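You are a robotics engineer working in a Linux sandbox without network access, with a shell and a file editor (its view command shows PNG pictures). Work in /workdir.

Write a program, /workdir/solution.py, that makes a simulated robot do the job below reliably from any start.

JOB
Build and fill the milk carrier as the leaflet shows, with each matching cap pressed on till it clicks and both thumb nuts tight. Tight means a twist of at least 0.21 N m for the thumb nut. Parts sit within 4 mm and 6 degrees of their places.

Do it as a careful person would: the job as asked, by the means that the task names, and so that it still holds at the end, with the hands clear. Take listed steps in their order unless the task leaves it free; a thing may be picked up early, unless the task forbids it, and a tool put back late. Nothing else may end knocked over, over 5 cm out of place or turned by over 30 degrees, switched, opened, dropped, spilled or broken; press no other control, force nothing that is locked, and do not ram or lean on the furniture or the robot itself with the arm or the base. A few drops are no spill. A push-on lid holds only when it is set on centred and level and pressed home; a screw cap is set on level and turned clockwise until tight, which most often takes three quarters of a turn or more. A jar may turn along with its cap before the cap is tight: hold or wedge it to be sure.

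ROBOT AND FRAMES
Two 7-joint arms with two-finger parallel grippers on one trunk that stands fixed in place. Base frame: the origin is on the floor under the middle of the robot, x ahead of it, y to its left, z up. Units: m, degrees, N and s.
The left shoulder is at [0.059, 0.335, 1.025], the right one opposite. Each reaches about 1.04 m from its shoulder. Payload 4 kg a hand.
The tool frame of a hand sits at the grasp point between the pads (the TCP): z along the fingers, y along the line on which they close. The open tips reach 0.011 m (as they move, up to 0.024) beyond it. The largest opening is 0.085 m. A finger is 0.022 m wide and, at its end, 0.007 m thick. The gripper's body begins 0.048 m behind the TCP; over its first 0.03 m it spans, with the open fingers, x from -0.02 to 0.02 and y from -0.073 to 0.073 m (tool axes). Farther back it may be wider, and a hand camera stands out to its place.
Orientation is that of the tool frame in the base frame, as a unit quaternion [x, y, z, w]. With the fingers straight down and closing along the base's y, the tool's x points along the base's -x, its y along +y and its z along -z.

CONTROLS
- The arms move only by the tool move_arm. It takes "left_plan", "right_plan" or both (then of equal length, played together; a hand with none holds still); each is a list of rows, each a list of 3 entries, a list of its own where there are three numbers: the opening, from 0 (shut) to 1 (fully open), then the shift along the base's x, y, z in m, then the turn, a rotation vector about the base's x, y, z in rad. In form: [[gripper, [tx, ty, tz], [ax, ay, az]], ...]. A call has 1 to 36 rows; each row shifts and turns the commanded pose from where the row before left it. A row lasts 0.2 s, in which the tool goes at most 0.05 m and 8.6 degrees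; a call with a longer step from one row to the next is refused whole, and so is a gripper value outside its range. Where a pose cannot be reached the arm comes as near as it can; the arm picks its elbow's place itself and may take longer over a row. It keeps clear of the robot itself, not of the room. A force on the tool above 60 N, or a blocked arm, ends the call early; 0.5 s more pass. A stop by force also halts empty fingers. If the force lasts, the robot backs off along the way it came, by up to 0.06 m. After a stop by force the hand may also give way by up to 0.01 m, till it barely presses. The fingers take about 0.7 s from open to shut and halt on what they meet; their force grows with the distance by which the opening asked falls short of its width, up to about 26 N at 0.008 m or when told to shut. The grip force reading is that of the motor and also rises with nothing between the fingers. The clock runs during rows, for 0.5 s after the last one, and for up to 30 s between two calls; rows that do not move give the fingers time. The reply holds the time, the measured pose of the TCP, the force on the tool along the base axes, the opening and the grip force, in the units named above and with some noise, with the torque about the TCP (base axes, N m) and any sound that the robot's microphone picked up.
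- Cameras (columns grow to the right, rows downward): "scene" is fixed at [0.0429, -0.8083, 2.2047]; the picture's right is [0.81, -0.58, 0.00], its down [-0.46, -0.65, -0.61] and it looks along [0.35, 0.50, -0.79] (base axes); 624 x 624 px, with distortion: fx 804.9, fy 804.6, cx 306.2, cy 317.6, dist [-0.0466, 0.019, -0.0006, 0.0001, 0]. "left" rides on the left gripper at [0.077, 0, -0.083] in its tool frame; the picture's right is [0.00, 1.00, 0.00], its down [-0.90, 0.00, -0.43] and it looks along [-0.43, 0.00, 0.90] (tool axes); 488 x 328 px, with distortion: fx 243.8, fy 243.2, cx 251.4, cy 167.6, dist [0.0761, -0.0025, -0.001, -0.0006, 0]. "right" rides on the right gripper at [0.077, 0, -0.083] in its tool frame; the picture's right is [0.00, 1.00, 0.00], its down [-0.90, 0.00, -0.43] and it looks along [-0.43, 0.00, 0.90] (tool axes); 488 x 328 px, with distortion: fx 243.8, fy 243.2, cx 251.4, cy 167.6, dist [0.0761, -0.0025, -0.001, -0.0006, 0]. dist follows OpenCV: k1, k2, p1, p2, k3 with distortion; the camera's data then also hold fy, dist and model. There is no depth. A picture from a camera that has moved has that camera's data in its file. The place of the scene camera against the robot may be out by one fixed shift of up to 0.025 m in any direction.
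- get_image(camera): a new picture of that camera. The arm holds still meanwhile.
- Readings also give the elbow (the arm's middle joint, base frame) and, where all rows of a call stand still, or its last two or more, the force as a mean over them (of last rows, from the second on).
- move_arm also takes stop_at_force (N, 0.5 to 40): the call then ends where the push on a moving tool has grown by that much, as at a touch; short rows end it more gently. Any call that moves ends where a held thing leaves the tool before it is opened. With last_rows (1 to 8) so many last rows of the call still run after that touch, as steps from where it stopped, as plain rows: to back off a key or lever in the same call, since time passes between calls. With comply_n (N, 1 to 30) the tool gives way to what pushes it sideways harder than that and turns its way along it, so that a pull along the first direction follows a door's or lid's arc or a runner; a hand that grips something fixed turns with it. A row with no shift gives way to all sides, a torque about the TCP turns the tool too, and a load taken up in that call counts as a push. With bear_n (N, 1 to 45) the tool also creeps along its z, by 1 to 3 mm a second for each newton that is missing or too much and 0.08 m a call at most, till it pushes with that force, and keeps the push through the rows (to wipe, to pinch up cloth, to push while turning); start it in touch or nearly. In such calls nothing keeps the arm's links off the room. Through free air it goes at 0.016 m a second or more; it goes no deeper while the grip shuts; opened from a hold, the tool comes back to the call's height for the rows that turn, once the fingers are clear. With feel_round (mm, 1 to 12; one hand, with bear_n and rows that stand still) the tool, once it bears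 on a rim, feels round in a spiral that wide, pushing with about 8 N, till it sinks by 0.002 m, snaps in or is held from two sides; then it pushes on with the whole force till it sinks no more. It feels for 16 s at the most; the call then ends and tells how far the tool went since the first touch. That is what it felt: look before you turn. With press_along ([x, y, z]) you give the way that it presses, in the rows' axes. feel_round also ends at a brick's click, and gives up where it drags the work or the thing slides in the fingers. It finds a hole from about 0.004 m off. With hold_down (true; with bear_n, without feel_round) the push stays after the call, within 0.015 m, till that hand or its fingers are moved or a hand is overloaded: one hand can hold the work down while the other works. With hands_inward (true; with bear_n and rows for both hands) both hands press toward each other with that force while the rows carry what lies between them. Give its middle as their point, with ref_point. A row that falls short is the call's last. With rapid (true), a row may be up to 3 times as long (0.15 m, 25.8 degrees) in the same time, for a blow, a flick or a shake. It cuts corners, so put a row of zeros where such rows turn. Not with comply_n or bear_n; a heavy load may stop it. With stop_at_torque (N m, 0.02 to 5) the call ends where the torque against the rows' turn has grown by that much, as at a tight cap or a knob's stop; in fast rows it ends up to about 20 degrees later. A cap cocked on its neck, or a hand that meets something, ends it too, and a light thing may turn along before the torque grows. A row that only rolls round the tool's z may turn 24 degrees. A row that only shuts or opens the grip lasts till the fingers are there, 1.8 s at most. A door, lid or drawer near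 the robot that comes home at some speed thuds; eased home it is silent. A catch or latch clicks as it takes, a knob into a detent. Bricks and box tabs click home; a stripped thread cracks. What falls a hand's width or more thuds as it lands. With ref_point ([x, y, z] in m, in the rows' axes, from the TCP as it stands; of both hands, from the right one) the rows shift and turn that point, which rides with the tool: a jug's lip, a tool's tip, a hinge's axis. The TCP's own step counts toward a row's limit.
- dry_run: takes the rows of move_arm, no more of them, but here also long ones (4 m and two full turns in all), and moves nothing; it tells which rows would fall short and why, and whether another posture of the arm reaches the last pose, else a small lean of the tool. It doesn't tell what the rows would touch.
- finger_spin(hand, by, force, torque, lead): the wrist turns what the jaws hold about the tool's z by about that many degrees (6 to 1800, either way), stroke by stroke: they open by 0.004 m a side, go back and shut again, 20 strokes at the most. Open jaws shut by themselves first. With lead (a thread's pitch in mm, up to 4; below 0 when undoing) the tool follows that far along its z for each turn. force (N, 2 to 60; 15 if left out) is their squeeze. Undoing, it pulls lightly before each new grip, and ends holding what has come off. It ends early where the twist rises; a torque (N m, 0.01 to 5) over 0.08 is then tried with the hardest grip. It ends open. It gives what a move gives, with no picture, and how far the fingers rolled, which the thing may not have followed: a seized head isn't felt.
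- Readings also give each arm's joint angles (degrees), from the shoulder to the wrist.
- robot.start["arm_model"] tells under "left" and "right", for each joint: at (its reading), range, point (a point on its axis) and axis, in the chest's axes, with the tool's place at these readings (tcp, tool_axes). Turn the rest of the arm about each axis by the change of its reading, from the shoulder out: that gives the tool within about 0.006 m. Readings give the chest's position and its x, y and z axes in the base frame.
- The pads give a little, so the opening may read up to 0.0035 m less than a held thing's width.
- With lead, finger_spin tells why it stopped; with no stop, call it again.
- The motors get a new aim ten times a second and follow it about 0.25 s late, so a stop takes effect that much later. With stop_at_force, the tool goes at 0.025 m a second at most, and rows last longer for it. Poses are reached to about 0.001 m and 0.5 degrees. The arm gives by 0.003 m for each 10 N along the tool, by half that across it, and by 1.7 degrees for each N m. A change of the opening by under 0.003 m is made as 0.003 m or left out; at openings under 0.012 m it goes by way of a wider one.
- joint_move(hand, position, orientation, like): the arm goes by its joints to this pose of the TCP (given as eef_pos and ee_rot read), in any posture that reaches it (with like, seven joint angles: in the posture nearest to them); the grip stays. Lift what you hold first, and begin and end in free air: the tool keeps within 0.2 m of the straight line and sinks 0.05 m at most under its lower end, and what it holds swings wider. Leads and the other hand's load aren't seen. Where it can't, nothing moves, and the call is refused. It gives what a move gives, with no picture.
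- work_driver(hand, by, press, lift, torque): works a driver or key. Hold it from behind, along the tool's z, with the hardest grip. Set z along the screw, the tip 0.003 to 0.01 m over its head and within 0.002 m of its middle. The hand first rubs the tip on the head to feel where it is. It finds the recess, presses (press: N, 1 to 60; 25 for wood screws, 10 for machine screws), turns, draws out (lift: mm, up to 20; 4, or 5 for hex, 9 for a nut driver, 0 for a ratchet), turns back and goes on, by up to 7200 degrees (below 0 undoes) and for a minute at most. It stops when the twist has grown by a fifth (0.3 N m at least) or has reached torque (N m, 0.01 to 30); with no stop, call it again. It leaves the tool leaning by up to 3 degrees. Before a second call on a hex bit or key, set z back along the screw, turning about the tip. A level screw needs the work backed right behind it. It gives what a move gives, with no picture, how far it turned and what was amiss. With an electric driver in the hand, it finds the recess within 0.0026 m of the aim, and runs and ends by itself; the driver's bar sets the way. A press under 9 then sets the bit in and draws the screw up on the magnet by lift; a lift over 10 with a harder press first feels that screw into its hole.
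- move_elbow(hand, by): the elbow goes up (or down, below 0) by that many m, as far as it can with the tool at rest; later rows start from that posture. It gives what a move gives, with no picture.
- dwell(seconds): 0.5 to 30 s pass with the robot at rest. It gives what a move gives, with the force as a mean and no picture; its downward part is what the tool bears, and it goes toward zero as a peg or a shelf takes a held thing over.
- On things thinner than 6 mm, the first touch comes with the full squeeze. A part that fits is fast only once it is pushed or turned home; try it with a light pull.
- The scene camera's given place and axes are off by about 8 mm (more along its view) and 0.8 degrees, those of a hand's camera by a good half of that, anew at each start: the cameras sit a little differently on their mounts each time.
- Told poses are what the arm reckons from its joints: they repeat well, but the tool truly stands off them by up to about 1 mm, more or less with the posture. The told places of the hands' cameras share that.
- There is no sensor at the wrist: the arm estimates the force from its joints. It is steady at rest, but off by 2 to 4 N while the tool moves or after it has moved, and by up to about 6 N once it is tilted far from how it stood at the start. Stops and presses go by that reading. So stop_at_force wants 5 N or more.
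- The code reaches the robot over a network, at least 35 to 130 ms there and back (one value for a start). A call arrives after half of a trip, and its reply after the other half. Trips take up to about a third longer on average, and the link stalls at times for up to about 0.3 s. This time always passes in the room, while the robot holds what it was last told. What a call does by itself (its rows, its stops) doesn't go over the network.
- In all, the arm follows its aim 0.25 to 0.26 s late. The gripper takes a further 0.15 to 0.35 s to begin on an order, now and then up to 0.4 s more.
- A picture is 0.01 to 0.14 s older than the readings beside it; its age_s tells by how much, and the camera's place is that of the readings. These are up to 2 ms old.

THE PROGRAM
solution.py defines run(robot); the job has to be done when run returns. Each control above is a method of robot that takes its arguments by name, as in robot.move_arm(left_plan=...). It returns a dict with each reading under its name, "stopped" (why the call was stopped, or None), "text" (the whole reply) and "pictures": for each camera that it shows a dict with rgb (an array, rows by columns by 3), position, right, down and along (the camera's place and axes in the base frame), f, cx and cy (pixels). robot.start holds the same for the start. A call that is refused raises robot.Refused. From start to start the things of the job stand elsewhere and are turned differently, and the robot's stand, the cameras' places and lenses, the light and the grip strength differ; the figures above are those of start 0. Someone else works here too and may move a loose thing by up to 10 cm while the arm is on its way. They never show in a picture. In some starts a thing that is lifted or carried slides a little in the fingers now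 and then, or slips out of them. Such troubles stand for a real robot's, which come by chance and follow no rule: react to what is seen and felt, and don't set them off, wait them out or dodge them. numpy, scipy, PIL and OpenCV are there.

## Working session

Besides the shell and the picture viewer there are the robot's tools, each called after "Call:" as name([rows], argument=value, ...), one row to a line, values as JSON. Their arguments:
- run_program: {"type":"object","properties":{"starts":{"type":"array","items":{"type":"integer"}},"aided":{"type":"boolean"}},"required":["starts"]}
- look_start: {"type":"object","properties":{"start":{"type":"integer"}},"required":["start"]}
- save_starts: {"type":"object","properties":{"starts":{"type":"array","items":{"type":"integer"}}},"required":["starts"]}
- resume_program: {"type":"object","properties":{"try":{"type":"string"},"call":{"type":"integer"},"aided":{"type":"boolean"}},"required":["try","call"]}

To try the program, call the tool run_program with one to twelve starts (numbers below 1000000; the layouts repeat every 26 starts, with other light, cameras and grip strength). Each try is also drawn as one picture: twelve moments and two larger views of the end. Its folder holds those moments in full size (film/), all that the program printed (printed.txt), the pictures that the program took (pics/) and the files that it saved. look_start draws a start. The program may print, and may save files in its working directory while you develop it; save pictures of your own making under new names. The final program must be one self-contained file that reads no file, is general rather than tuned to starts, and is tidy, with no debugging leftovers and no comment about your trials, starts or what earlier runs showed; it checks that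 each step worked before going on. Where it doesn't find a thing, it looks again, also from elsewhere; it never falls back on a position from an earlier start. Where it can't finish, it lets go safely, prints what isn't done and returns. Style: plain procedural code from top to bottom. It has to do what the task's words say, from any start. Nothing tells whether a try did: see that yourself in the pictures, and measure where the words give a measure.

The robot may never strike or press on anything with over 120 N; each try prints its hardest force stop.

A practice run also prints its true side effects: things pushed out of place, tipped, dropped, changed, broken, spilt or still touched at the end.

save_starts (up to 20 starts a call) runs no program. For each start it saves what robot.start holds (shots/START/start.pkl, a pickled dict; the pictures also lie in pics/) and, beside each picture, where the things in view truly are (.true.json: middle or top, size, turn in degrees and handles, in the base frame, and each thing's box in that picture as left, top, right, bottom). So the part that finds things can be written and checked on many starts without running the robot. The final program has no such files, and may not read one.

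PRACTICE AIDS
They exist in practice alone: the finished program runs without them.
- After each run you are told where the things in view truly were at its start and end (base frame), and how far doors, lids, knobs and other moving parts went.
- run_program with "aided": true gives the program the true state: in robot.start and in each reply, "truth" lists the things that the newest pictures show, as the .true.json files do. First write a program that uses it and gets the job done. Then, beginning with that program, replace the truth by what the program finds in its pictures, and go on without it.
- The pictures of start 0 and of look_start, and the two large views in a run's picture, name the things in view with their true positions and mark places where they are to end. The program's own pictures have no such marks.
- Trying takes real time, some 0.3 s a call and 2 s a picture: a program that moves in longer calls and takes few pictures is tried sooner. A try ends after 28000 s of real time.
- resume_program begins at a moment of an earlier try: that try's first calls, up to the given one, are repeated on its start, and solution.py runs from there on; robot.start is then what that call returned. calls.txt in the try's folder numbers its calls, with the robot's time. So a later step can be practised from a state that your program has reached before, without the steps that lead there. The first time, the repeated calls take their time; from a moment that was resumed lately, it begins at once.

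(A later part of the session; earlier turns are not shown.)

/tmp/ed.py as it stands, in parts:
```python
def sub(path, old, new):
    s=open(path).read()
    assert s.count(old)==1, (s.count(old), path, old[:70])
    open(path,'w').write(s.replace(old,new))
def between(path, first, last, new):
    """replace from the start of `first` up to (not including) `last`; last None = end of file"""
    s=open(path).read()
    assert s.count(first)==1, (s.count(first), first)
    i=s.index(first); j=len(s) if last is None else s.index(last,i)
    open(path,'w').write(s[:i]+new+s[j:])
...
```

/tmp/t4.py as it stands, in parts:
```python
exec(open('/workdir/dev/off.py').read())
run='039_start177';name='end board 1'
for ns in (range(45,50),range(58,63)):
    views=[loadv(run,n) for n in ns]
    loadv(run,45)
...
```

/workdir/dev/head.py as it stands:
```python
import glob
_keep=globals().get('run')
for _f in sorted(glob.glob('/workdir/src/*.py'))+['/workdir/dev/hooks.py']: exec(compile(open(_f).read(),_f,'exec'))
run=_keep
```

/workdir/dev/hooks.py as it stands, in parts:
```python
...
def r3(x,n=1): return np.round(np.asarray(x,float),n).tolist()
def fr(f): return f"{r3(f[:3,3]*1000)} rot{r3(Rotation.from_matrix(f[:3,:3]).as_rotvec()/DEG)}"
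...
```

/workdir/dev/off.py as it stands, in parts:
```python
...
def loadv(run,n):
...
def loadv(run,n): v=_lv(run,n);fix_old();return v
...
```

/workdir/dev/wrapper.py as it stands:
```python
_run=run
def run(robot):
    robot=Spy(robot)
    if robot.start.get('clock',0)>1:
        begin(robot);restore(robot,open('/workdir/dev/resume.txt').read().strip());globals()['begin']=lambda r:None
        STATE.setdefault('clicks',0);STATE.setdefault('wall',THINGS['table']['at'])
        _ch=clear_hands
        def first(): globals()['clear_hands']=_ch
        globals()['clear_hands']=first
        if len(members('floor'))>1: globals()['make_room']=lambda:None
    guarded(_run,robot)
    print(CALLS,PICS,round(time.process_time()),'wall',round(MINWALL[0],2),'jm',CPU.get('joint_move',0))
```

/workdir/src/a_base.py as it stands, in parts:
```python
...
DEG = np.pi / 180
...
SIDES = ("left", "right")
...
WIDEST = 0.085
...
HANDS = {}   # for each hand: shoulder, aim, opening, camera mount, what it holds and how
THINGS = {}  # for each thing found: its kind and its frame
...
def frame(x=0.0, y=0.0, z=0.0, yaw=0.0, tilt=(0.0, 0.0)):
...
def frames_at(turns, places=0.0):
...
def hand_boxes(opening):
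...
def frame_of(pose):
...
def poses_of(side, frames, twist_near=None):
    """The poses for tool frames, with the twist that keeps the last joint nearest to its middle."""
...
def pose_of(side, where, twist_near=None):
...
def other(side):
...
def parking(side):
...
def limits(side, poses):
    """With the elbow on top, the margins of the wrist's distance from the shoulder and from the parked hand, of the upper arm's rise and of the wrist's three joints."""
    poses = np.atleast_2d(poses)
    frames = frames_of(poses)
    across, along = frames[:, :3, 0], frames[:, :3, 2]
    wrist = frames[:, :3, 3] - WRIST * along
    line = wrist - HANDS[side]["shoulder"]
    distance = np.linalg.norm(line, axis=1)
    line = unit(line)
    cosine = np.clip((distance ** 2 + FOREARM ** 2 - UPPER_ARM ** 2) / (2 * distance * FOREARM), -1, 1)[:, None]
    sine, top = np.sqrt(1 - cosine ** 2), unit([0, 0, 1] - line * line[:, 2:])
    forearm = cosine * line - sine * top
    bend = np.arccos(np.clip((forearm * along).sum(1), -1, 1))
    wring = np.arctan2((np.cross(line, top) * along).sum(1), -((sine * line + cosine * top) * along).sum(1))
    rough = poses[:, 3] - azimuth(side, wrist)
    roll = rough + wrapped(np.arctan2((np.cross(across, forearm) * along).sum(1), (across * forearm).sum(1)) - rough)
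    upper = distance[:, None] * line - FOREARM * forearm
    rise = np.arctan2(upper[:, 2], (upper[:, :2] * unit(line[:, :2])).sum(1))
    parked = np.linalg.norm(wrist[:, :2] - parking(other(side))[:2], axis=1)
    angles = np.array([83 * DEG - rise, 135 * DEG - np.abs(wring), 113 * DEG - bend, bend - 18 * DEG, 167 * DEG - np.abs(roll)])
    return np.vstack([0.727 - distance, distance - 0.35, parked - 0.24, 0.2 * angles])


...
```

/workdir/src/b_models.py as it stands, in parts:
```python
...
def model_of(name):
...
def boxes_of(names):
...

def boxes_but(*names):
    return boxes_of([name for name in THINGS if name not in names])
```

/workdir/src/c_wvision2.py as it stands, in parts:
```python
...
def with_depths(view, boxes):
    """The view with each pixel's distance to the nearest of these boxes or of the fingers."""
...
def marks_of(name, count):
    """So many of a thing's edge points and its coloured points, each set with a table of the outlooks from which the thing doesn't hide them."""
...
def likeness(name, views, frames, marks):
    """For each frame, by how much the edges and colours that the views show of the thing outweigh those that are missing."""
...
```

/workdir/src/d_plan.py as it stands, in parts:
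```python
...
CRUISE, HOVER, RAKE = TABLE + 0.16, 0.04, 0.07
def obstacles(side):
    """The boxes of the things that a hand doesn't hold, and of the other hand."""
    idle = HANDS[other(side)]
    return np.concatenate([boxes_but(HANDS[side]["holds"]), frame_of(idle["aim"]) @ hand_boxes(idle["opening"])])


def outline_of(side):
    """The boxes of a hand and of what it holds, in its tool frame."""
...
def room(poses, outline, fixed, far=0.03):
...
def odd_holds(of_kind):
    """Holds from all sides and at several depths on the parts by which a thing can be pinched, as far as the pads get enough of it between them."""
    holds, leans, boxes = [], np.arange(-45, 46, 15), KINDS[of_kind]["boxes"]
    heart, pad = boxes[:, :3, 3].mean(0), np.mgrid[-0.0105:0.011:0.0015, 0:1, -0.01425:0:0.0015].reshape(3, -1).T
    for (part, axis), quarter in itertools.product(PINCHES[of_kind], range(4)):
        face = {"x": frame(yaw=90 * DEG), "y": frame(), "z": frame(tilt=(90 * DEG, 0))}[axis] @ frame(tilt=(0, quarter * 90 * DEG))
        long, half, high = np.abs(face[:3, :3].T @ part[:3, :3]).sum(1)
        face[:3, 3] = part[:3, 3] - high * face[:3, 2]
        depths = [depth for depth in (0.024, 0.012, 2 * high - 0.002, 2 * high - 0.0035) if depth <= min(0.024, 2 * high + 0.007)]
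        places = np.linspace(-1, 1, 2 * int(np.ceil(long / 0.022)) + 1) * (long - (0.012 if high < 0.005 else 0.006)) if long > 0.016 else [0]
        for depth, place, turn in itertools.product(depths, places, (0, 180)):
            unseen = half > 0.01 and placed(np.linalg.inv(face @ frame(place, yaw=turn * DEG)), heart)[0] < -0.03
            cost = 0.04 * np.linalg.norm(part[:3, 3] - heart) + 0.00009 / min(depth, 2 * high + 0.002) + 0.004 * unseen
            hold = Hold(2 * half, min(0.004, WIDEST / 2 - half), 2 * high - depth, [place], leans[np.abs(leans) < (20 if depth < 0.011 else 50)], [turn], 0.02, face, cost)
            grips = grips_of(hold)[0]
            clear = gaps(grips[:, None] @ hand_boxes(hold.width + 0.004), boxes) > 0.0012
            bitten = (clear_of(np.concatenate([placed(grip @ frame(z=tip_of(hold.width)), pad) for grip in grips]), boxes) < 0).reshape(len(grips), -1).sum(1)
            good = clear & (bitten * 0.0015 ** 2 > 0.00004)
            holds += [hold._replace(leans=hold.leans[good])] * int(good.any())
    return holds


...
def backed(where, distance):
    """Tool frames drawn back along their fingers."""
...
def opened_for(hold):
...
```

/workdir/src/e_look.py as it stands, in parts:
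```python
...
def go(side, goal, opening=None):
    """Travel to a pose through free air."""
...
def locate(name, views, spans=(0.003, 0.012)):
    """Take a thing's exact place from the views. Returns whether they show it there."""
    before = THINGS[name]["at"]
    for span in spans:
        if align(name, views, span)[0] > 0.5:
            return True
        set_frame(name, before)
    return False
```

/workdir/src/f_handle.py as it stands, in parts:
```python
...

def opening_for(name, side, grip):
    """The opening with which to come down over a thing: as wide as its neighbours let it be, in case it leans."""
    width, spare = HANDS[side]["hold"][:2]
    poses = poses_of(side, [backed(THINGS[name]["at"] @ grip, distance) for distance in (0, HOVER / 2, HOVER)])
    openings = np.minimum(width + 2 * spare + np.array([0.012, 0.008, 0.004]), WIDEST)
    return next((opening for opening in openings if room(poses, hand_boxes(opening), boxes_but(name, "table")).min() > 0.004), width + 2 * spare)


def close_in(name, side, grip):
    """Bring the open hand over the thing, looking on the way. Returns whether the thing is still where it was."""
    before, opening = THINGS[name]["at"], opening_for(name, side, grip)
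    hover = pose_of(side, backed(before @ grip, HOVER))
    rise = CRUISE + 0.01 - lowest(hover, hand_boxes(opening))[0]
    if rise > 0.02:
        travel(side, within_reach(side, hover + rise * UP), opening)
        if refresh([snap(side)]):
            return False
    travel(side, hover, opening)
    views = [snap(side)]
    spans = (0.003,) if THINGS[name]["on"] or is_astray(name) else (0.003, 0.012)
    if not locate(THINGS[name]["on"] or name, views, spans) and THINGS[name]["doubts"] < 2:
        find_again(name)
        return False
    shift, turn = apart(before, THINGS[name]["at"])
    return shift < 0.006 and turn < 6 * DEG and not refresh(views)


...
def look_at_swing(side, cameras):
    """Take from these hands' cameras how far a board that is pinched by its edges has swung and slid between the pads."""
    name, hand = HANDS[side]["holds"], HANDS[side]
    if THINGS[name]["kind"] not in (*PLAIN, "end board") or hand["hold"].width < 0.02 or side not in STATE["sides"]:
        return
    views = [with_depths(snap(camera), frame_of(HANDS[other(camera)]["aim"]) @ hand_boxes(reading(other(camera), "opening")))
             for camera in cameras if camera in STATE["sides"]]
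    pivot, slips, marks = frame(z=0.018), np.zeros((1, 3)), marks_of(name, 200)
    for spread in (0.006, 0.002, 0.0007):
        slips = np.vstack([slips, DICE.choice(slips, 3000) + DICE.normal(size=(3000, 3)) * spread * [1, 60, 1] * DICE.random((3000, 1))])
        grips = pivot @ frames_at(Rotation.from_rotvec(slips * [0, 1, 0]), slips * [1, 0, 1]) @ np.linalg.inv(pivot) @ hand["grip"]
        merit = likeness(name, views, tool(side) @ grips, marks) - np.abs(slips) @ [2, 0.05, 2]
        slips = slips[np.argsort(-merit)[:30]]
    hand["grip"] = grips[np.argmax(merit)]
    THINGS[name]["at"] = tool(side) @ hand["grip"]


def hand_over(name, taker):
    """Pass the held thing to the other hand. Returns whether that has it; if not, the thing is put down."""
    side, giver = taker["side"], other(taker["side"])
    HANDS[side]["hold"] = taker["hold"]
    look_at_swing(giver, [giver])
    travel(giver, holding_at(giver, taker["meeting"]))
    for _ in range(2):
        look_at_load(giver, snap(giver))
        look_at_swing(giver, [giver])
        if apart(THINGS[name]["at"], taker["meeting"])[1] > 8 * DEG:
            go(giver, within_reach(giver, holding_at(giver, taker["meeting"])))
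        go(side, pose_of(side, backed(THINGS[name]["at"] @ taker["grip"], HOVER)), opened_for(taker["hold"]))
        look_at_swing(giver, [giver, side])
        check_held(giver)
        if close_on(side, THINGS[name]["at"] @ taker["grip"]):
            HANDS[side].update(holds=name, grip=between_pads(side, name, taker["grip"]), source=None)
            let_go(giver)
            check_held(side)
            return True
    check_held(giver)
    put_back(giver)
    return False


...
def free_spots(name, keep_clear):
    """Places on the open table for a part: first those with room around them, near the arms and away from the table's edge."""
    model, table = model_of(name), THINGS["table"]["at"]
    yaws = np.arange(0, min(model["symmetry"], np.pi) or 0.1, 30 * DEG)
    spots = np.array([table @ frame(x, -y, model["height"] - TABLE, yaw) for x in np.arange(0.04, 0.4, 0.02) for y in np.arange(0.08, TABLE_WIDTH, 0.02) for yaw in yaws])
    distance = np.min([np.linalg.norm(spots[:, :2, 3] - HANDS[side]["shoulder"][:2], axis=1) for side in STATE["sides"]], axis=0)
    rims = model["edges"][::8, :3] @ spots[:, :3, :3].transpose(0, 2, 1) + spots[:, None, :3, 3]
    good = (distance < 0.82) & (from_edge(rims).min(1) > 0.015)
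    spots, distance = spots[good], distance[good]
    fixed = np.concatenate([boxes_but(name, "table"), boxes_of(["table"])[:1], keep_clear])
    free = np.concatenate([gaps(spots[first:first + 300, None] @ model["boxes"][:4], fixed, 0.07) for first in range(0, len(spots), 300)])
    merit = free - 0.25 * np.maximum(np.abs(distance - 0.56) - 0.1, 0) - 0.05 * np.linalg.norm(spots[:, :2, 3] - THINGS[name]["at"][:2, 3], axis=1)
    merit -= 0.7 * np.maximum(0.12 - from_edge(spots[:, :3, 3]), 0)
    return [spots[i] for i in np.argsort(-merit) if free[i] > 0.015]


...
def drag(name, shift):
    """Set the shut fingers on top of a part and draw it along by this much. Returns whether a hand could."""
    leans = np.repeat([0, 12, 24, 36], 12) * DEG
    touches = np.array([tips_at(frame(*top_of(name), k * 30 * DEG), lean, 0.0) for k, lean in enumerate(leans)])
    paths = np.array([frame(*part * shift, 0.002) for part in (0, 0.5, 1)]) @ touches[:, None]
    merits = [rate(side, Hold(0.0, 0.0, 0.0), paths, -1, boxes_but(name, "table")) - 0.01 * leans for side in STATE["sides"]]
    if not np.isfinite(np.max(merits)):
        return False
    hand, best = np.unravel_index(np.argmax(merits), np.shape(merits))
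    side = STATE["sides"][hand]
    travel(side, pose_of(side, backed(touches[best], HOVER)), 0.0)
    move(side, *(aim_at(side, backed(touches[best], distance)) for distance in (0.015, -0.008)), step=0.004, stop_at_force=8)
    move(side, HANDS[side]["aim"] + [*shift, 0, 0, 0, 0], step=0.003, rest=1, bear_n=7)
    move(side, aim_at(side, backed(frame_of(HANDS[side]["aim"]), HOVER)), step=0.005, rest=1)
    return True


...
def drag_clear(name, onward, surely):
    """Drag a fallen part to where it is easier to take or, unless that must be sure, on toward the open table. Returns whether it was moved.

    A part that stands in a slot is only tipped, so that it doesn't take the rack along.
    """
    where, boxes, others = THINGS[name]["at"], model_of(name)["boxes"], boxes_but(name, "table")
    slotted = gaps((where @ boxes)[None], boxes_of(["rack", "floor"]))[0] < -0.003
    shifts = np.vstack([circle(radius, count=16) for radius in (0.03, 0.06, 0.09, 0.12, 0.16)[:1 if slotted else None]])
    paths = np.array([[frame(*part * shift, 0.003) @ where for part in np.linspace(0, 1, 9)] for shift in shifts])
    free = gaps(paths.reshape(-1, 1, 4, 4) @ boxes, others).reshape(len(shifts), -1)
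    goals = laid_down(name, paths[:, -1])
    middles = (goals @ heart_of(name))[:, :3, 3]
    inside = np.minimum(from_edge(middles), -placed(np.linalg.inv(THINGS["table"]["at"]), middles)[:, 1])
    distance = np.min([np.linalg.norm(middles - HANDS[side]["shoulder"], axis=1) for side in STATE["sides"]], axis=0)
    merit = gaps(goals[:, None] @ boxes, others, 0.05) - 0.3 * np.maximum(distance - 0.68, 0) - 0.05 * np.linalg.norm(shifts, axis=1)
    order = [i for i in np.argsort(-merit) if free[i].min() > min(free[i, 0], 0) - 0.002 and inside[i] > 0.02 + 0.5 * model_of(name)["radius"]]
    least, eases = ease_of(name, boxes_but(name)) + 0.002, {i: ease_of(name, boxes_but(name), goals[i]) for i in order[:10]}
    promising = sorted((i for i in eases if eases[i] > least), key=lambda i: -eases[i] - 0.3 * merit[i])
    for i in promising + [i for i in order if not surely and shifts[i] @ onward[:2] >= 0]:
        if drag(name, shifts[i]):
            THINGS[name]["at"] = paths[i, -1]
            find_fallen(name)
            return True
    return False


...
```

```bash
cd /workdir; cat > /tmp/fix1.py <<'EOF'
exec(open('/workdir/dev/ed.py').read())
sub(A,'''    parked = np.linalg.norm(wrist[:, :2] - parking(other(side))[:2], axis=1)
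''','''    robot = np.array([parking(other(side))[:2], HANDS[other(side)]["shoulder"][:2], [0, 0]])
    beside = np.linalg.norm(wrist[:, :2] - robot[:, None], axis=2) - [[0.24], [0.28], [0.27]]
''')
sub(A,"distance - 0.35, parked - 0.24, 0.2 * angles","distance - 0.35, beside, 0.2 * angles")
sub(A,"the margins of the wrist's distance from the shoulder and from the parked hand, of the upper arm's rise and of the wrist's three joints.",
 "the margins of the wrist's distances from its shoulder, the other arm and the trunk, of the upper arm's rise and of the wrist's joints.")
sub(B,'''def boxes_but(*names):
    return boxes_of([name for name in THINGS if name not in names])
''','''def boxes_but(*names):
    return boxes_of([name for name in THINGS if name not in names])


def boxes_over_table(name):
    """The boxes of the wall and of all that stands on the table, but for this thing."""
    return np.concatenate([boxes_but(name, "table"), boxes_of(["table"])[:1]])
''')
sub(F,'''np.concatenate([boxes_but(name, "table"), boxes_of(["table"])[:1], keep_clear])''','''np.concatenate([boxes_over_table(name), keep_clear])''')
sub(F,'''paths, -1, boxes_but(name, "table")) - 0.01 * leans''','''paths, -1, boxes_over_table(name)) - 0.01 * leans''')
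sub(F,'''model_of(name)["boxes"], boxes_but(name, "table")
    slotted''','''model_of(name)["boxes"], boxes_over_table(name)
    slotted''')
EOF
python3 /tmp/fix1.py; cat dev/ed.py; cat > /tmp/sw.py <<'EOF'
exec(open('/workdir/dev/off.py').read())
def scan(run,ns,giver):
    vs=[]
    for n in ns:
        v=loadv(run,n);vs.append(v)
    name=HANDS[giver]['holds'];hand=HANDS[giver]
    T=THINGS[name]['at']@np.linalg.inv(hand['grip'])
    views=[]
    for v in vs:
        o=other(v['camera']); views.append(with_depths(v, frame_of(HANDS[o]['aim'])@hand_boxes(HANDS[o]['hold'].width if HANDS[o]['holds'] else HANDS[o]['opening'])))
    pivot=frame(z=0.018);marks=marks_of(name,200)
    print(run,ns,name,'grip',fr(hand['grip']))
    for a in range(-30,31,3):
        sl=np.array([(x,a*DEG+d*DEG,z) for x in np.arange(-4,5)*0.0015 for z in np.arange(-4,5)*0.0015 for d in (-1,0,1)])
        g=pivot@frames_at(Rotation.from_rotvec(sl*[0,1,0]),sl*[1,0,1])@np.linalg.inv(pivot)@hand['grip']
        pen=np.abs(sl)@[2,0,2]
        m=likeness(name,views,T@g,marks)-pen;i=np.argmax(m)
        e=likeness(name,views,T@g[[i]],(marks[0],marks[1],[]))[0]
        print(a,'%.3f'%m[i],'edge %.3f'%e,r3(sl[i,[0,2]]*1000),end=' | ')
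    print()
for run,ns,g in (('042_start19',[60],'right'),('042_start19',[62],'right'),('042_start6',[76,77],None)):
    if g is None:
        loadv(run,ns[0]);g=[s for s in SIDES if HANDS[s]['holds']][0]
    scan(run,ns,g)
EOF
OMP_NUM_THREADS=1 python3 /tmp/sw.py; grep -n "HAND OVER\|handed\|SWUNG\|swing" runs/042_start19/log.txt runs/042_start6/log.txt | cut -c1-220
```

```text
def sub(path, old, new):
    s=open(path).read()
    assert s.count(old)==1, (s.count(old), path, old[:70])
    open(path,'w').write(s.replace(old,new))
def between(path, first, last, new):
    """replace from the start of `first` up to (not including) `last`; last None = end of file"""
    s=open(path).read()
    assert s.count(first)==1, (s.count(first), first)
    i=s.index(first); j=len(s) if last is None else s.index(last,i)
    open(path,'w').write(s[:i]+new+s[j:])
A,B,C,D,E,F,G=['/workdir/src/'+n+'.py' for n in 'a_base b_models c_vision d_plan e_look f_handle g_build'.split()]
042_start19 [60] end board 1 grip [13.3, -40.0, 23.3] rot[58.0, 58.0, 75.8]
-30 0.035 edge 0.002 [0.0, 1.5] | -27 0.043 edge 0.013 [1.5, -1.5] | -24 0.056 edge 0.022 [-1.5, 0.0] | -21 0.104 edge 0.074 [0.0, -1.5] | -18 0.145 edge 0.125 [1.5, -4.5] | -15 0.147 edge 0.127 [1.5, -4.5] | -12 0.072 edge 0.042 [0.0, -1.5] | -9 0.066 edge 0.042 [1.5, -3.0] | -6 0.087 edge 0.063 [1.5, -3.0] | -3 0.097 edge 0.071 [1.5, -1.5] | 0 0.113 edge 0.083 [0.0, 1.5] | 3 0.103 edge 0.073 [0.0, 1.5] | 6 0.079 edge 0.055 [0.0, 3.0] | 9 0.078 edge 0.055 [0.0, 3.0] | 12 0.071 edge 0.051 [0.0, 4.5] | 15 0.060 edge 0.047 [3.0, 0.0] | 18 0.061 edge 0.051 [0.0, 6.0] | 21 0.062 edge 0.052 [4.5, 0.0] | 24 0.058 edge 0.052 [4.5, 1.5] | 27 0.059 edge 0.052 [6.0, 0.0] | 30 0.054 edge 0.051 [6.0, 1.5] | 
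042_start19 [62] end board 1 grip [10.5, -40.0, 26.1] rot[46.0, 46.0, 81.2]
-30 0.028 edge -0.009 [0.0, 1.5] | -27 0.023 edge -0.014 [0.0, 1.5] | -24 0.015 edge -0.019 [1.5, -1.5] | -21 0.032 edge 0.007 [3.0, -4.5] | -18 0.034 edge 0.004 [1.5, -1.5] | -15 0.039 edge 0.008 [1.5, -1.5] | -12 0.043 edge 0.012 [1.5, -1.5] | -9 0.056 edge 0.026 [1.5, -1.5] | -6 0.066 edge 0.040 [1.5, -1.5] | -3 0.135 edge 0.105 [0.0, 1.5] | 0 0.144 edge 0.114 [0.0, 1.5] | 3 0.077 edge 0.050 [1.5, -1.5] | 6 0.070 edge 0.040 [1.5, 0.0] | 9 0.079 edge 0.049 [1.5, 0.0] | 12 0.086 edge 0.062 [3.0, -1.5] | 15 0.116 edge 0.090 [1.5, 1.5] | 18 0.094 edge 0.070 [0.0, 4.5] | 21 0.074 edge 0.057 [0.0, 6.0] | 24 0.071 edge 0.054 [0.0, 6.0] | 27 0.066 edge 0.049 [1.5, 4.5] | 30 0.056 edge 0.049 [1.5, 6.0] | 
042_start6 [76, 77] end board 1 grip [-8.5, 40.0, 15.6] rot[-69.2, -69.2, 69.3]
-30 0.023 edge 0.023 [0.0, 4.5] | -27 0.017 edge 0.023 [3.0, 4.5] | -24 0.007 edge 0.004 [-1.5, -1.5] | -21 0.009 edge 0.016 [-1.5, 3.0] | -18 0.011 edge 0.010 [0.0, 3.0] | -15 0.008 edge 0.004 [0.0, 1.5] | -12 0.017 edge 0.011 [0.0, 1.5] | -9 0.026 edge 0.020 [0.0, 1.5] | -6 0.028 edge 0.020 [0.0, 1.5] | -3 0.037 edge 0.017 [0.0, 0.0] | 0 0.027 edge 0.010 [0.0, 1.5] | 3 0.020 edge 0.017 [-1.5, 1.5] | 6 0.039 edge 0.030 [0.0, 0.0] | 9 0.084 edge 0.086 [-1.5, 3.0] | 12 0.061 edge 0.056 [0.0, -1.5] | 15 0.031 edge 0.042 [-4.5, -4.5] | 18 0.009 edge 0.009 [0.0, -4.5] | 21 -0.009 edge -0.017 [0.0, 1.5] | 24 0.002 edge -0.006 [0.0, -1.5] | 27 0.001 edge -0.001 [-3.0, 1.5] | 30 -0.001 edge -0.003 [-3.0, -1.5] | 
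runs/042_start19/log.txt:181:[178 t494 p59] HAND OVER end board 1 left at [620.8, -329.3, 882.4] rot[-30.5, 1.2, -17.5] grip [-33.9, 0.0, 135.9] rot[176.1, 0.0, 37.4]
runs/042_start19/log.txt:211:[217 t563 p72] handed False
runs/042_start19/log.txt:221:[224 t604 p74] HAND OVER end board 1 left at [628.7, -360.5, 928.4] rot[-30.4, -0.5, -20.2] grip [-43.9, 0.0, 135.9] rot[176.1, 0.0, 37.4]
runs/042_start19/log.txt:229:[235 t627 p78] handed True
runs/042_start6/log.txt:189:[190 t493 p58] HAND OVER end board 1 right at [590.8, -156.9, 882.3] rot[-12.5, 91.7, -151.8] grip [-21.4, -0.0, 136.7] rot[-0.0, -174.0, -0.0]
runs/042_start6/log.txt:236:[242 t658 p72] HAND OVER end board 1 right at [595.7, -107.3, 796.4] rot[45.7, -8.3, -2.3] grip [21.4, 0.0, 136.7] rot[179.8, 0.0, 9.4]
```

```bash
cd /workdir; cat > /tmp/fix2.py <<'EOF'
exec(open('/workdir/dev/ed.py').read())
between(F,'def opening_for(name, side, grip):','def close_in(','''def opening_for(side, at, fixed, most):
    """The opening with which to come to this tool frame: up to so much wider than needed, as far as there is room, in case the thing leans."""
    least = HANDS[side]["hold"].width + 2 * HANDS[side]["hold"].spare
    poses = poses_of(side, [backed(at, distance) for distance in (0, HOVER / 2, HOVER)])
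    openings = np.minimum(least + np.arange(most, 0.001, -0.004), WIDEST)
    return next((opening for opening in openings if room(poses, hand_boxes(opening), fixed).min() > 0.004), least)


''')
sub(F,'''before, opening = THINGS[name]["at"], opening_for(name, side, grip)
''','''before = THINGS[name]["at"]
    opening = opening_for(side, before @ grip, boxes_but(name, "table"), 0.012)
''')
sub(F,'''        go(side, pose_of(side, backed(THINGS[name]["at"] @ taker["grip"], HOVER)), opened_for(taker["hold"]))
''','''        at = THINGS[name]["at"] @ taker["grip"]
        go(side, pose_of(side, backed(at, HOVER)), max(opening_for(side, at, obstacles(side), 0.068), opened_for(taker["hold"])))
''')
sub(F,"np.abs(slips) @ [2, 0.05, 2]","np.abs(slips) @ [2, 0.15, 2]")
sub(F,'''"""Pass the held thing to the other hand. Returns whether that has it; if not, the thing is put down."""''',
'''"""Pass the held thing to the other hand, which comes wide open and so swings it into line. Returns whether that has it; if not, it is put down."""''')
sub(D,'''    """The boxes of the things that a hand doesn't hold, and of the other hand."""
    idle = HANDS[other(side)]
    return np.concatenate([boxes_but(HANDS[side]["holds"]), frame_of(idle["aim"]) @ hand_boxes(idle["opening"])])
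''','''    """The boxes of the things that a hand doesn't hold, and of the other hand."""
    return np.concatenate([boxes_but(HANDS[side]["holds"]), frame_of(HANDS[other(side)]["aim"]) @ outline_of(other(side))])
''')
sub(D,"+ 0.004 * unseen","+ 0.007 * unseen")
EOF
python3 /tmp/fix2.py; cat dev/sim2.sh; sed -n 1,60p dev/sim3.py; cat dev/make.py; cat dev/t4.py | head -50
```

```text
#!/bin/bash
cd /workdir; export OMP_NUM_THREADS=1
python3 dev/sim.py 0 2 $@ > /tmp/s0.txt 2>&1 &
python3 dev/sim.py 1 2 $@ > /tmp/s1.txt 2>&1
wait
cat /tmp/s0.txt /tmp/s1.txt | sort -n | cut -c1-420 | tail -40
# odd poses in the kinematic sim: python3 dev/sim3.py first step count [kinds]
import sys;A3=sys.argv[1:];sys.argv=['x','-'];exec(open('/workdir/dev/sim.py').read())
import copy
ORDER=['end board','long divider','side board','short divider','block','bottle','cap','bar','nut']
def fast_forward(kind,rng):
    g=working_place();set_frame('floor',g)
    for n in loose_things():
        if gaps(boxes_of([n])[None],finished(g))[0]<0.005: THINGS[n]['at']=free_spots(n,finished(g))[0]
    for step in steps():
        k,seat=step[:2];paint=step[2] if len(step)>2 else None;base=step[3] if len(step)>3 else 'floor'
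        names=[n for n in named(k) if THINGS[n]['on']!='floor' and THINGS[n].get('paint')==paint]
        if k==kind and (rng.random()<0.5 or sum(THINGS[n]['on']!='floor' for n in named(k))==1): return names[0],step
        THINGS[names[0]].update(at=THINGS[base]['at']@seat,on='floor')
def drop(name,rng):
    k=THINGS[name]['kind'];a=THINGS[name]['at'][:2,3];b=THINGS['floor']['at'][:2,3];T=np.linalg.inv(THINGS['table']['at'])
    tilts={'cap':[(180,0)],'nut':[(180,0),(180,0),(38,0)],'block':[(90,0),(90,0),(0,90)],'bottle':[(90,0)],'bar':[(90,0)]}.get(k,[(90,0),(-90,0)])
    tilt=np.array(tilts[rng.integers(len(tilts))])*DEG;yaw0=yaw_of(THINGS[name]['at'])
    for j in range(3000):
        p=a+(b-a)*rng.random()+rng.normal(size=2)*(0.03+j*0.00003);yaw=yaw0+rng.normal()*0.5 if k not in LOOSE or k=='bar' else rng.uniform(0,6.28)
        F=frame(*p,0,yaw,tilt)@np.linalg.inv(heart_of(name))
        for h,sup in ((TABLE,None),(TABLE+0.016,'floor'),(TABLE+0.018,'rack')):
            F[2,3]+=h-lowest_of(F@model_of(name)['boxes'])
            if sup and clear_of(np.array([[*p,h-0.005]]),boxes_of([sup])[:1])[0]>-0.004: continue
            if gaps((frame(z=0.001)@F@model_of(name)['boxes'])[None],boxes_but(name))[0]>0.0005 and placed(T,[*p,0])[0]>0.04:
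                THINGS[name].update(at=F,on=None,doubts=1);return f"{r3(tilt/DEG,0)} {sup}"
r3=lambda x,n=1:np.round(np.asarray(x,float),n).tolist()
wrap('hand_over',lambda n,t:NOTES.append(f"HO{t['side'][0]}z{(t['meeting'][2,3]-TABLE)*100:.0f}"))
for j in ([int(a) for a in A3[0].split(',') if a] if ',' in A3[0] else range(int(A3[0]),int(A3[2]),int(A3[1]))):
    rng=np.random.default_rng(j);kind=ORDER[j%9];i=(j*7+j//9)%26;start(i);name,step=fast_forward(kind,rng);how=drop(name,rng);NOTES.clear();t=time.process_time();res='ok'
    try: seat_part(*step)
    except Trouble as e:
        res=f'TROUBLE {e} {[f.name for f in traceback.extract_tb(sys.exc_info()[2])][-3:]}';pickle.dump((THINGS,name),open(f'/tmp/simfail{j}.pkl','wb'))
    print(j,'L',i,name,how,res,f"{time.process_time()-t:.0f}s",'calls',COUNT.get('calls'),'jm',COUNT.get('jm',0),*[f'{k} {v}' for k,v in WORST.items()],'|',' '.join(dict.fromkeys(NOTES)),flush=True)
import sys,glob,re
parts=[open(f).read().strip('\n') for f in sorted(glob.glob('/workdir/src/*.py'))]
text='\n\n\n'.join(parts)+'\n'
if len(sys.argv)>1:
    text+='\n\n'+open('/workdir/dev/hooks.py').read()+'\n'+open('/workdir/dev/wrapper.py').read()
    for extra in sys.argv[2:]: text+='\n'+open(extra).read()
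open('/workdir/solution.py','w').write(text)
print(len(text.splitlines()),'lines')
import sys;ARG=sys.argv[1:]
exec(open('/workdir/dev/off.py').read())
import glob,re
jobs=[]
for run in sorted(glob.glob('/workdir/runs/04[01]_*'))+sorted(glob.glob('/workdir/runs/03[89]_*')):
    seen=set()
    for l in open(run+'/log.txt'):
        m=re.search(r'LOOKED (.*?) True merit (\S+) (\[.*?\]) rot(\[.*?\]) views (\d+) (\d+)',l)
        if m and float(m[2])>0.15:
            p,r=eval(m[3]),eval(m[4]);w=frames_at(Rotation.from_rotvec([np.array(r)*DEG]),np.array(p)/1000)[0]
            key=tuple(np.round(np.array(p)/12))
            if w[2,2]<0.9 and key not in seen: seen.add(key);jobs.append((os.path.basename(run),m[1],w,int(m[5]),int(m[6])))
for run,name,w,a,b in jobs[int(ARG[0])::2]:
    views=[loadv(run,n) for n in range(a,b+1)]
    THINGS[name].update(at=w,on=None);views=[with_depths(v,boxes_but(name)) for v in views];marks=marks_of(name,250)
    model=model_of(name);size=np.ptp(model["edges"][:, :3], axis=0).max()/2;ways=np.diag([1,1,1,1/size,1/size,1/size])[:6 if model['symmetry'] else 5]
    s0=align(name,views,0.001,ways[:1]*1e-3)[0];THINGS[name]['at']=w;out=[]
    for span in (0.002,0.001,0.001):
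        s=align(name,views,span,ways)[0];u=THINGS[name]['at']
    pts=model['edges'][:,:3];d=np.linalg.norm(placed(u,pts)-placed(w,pts),axis=1).max()
    L=likeness(name,views,np.array([w,u]),marks)
    print(run,a,name,'share %.2f -> %.2f'%(s0,s),'like %.3f -> %.3f'%tuple(L),'d %.1f'%(d*1000),'up',r3(w[2,:3],3),r3(u[2,:3],3),'low %.1f'%((lowest_of(boxes_of([name]))-TABLE)*1000),flush=True)
```

```bash
cd /workdir; export OMP_NUM_THREADS=1; (timeout 400 python3 dev/sim.py 3,8,15 > /tmp/s1.txt 2>&1 &) ; timeout 400 python3 dev/sim.py 7,12,0 > /tmp/s2.txt 2>&1; sleep 15; cut -c1-200 /tmp/s1.txt /tmp/s2.txt | tail -30
```

```text
3 ok 50s lr1.4 calls 289 jm 2 wall 16 j6 23 j2 15 -j6 -109 -j7 -147 -j5 -64 -sw -70 -dev -0.6 | A:block2 A:cap1 A:nut2 F rake | HIGH:endboard2 HIGH:sideboard1 HIGH:bottle3
8 ok 49s lr2.0 calls 242 jm 0 wall 34 j6 29 j2 9 -j6 -106 -j7 -123 -j5 -37 -sw -42 | | HIGH:sideboard2 HIGH:bottle2 A:nut2
15 ok 43s lr1.9 calls 226 jm 0 wall 17 j6 27 j2 9 -j6 -97 -j7 -155 -j5 -29 -sw -68 | A:bottle2 | HIGH:longdivider
7 ok 49s lr1.5 calls 280 jm 7 wall 14 j6 17 j2 14 -j6 -101 -j7 -146 -j5 -57 -sw -68 -dev -0.6 | A:block2 A:cap2 A:nut1 A:nut2 F rake | HIGH:bottle2 HIGH:bottle4
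12 ok 46s lr2.0 calls 215 jm 1 wall 34 j6 18 j2 11 -j6 -102 -j7 -127 -j5 -39 -sw -59 -dev -0.7 | | HIGH:longdivider
0 ok 47s lr1.5 calls 261 jm 1 wall 12 j6 25 j2 14 -j6 -106 -j7 -148 -j5 -34 -sw -59 -dev -0.5 | A:cap4 A:nut2 F rake | HIGH:bottle2
```

```bash
cd /workdir; export OMP_NUM_THREADS=1; (timeout 170 python3 dev/sim3.py 0,9,18,27,36 > /tmp/s1.txt 2>&1 &) ; timeout 170 python3 dev/sim3.py 1,2,3,12,21,45 > /tmp/s2.txt 2>&1; sleep 5; cut -c1-220 /tmp/s1.txt /tmp/s2.txt | tail -30; mkdir -p bak/src_043 && cp src/*.py bak/src_043/; python3 dev/make.py; python3 -m pyflakes solution.py 2>/dev/null | head; grep -n "print(\|open(\|log(" solution.py; awk 'length>170' solution.py | wc -l
```

```text
0 L 0 end board 2 [90.0, 0.0] floor ok 20s calls 41 jm 1 wall 13 j6 31 j2 16 -j6 -110 -j7 -158 -j5 -69 -sw -53 -dev -0.5 | A:endboard2 low-17:end board 2 HOlz8 FF
9 L 12 end board 2 [90.0, 0.0] floor ok 40s calls 50 jm 0 wall 12 j6 28 j2 14 -j6 -106 -j7 -145 -j5 -74 -sw -62 | A:endboard2 low-10:end board 2 SIDLE:endboard2:[2.0,3.5,-3.0] HOlz9 HIGH:endboard2 HOrz5 FF
18 L 24 end board 1 [90.0, 0.0] floor ok 8s calls 17 jm 6 -dev -0.7 wall 80 j6 27 j2 10 -j6 -93 -j7 -141 -j5 -124 -sw -59 | HIGH:endboard1
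27 L 10 end board 2 [-90.0, 0.0] rack ok 64s calls 44 jm 14 wall 15 j6 38 j2 13 -j6 -110 -j7 -161 -j5 -91 -sw -62 -dev -0.6 | A:endboard2 FF low-1:end board 2 SIDLE:endboard2:[2.0,3.5,-3.0] HOrz13 HIGH:endboard2
1 L 7 long divider [-90.0, 0.0] floor ok 20s calls 39 jm 0 wall 16 j6 33 j2 15 -j6 -111 -j7 -147 -j5 -40 -sw -77 | A:longdivider low-8:long divider HOrz15 SIDLE:longdivider:[2.5,-1.2,3.5]
2 L 14 side board 1 [90.0, 0.0] rack ok 15s calls 32 jm 5 wall 16 j6 26 j2 12 -j6 -85 -j7 -59 -j5 -49 -sw -38 -dev -0.3 | A:sideboard1 low-7:side board 1 HOrz6
3 L 21 short divider 1 [90.0, 0.0] rack ok 39s calls 43 jm 26 wall 21 j6 18 j2 11 -j6 -89 -j7 -160 -j5 -117 -sw -46 -dev -1.2 | A:shortdivider1 A1:shortdivider2 low-24:short divider 1 HOrz10 HIGH:shortdivider1
12 L 7 short divider 1 [-90.0, 0.0] rack ok 31s calls 44 jm 2 wall 18 j6 28 j2 15 -j6 -109 -j7 -97 -j5 -108 -sw -49 -dev -0.4 | A:shortdivider1 A1:shortdivider2 low-20:short divider 1 HOrz19
21 L 19 short divider 2 [90.0, 0.0] rack ok 15s calls 41 jm 5 wall 10 j6 23 j2 9 -j6 -107 -j7 -131 -j5 -120 -sw -54 -dev -0.8 | A:shortdivider2 low-19:short divider 2 HOlz17 HOrz2
2733 lines
363:# Each colour is a range of log(red / green), log(green / blue) and log brightness, against the table's grey.
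658:    logs = np.log(cv2.GaussianBlur(view["image"], (0, 0), 0.8) + 4)
2712:    print(f"Not finished: {reason}. Not in place: {', '.join(left) or 'nothing'}. The thumb nuts are not known to be tight.")
2
```

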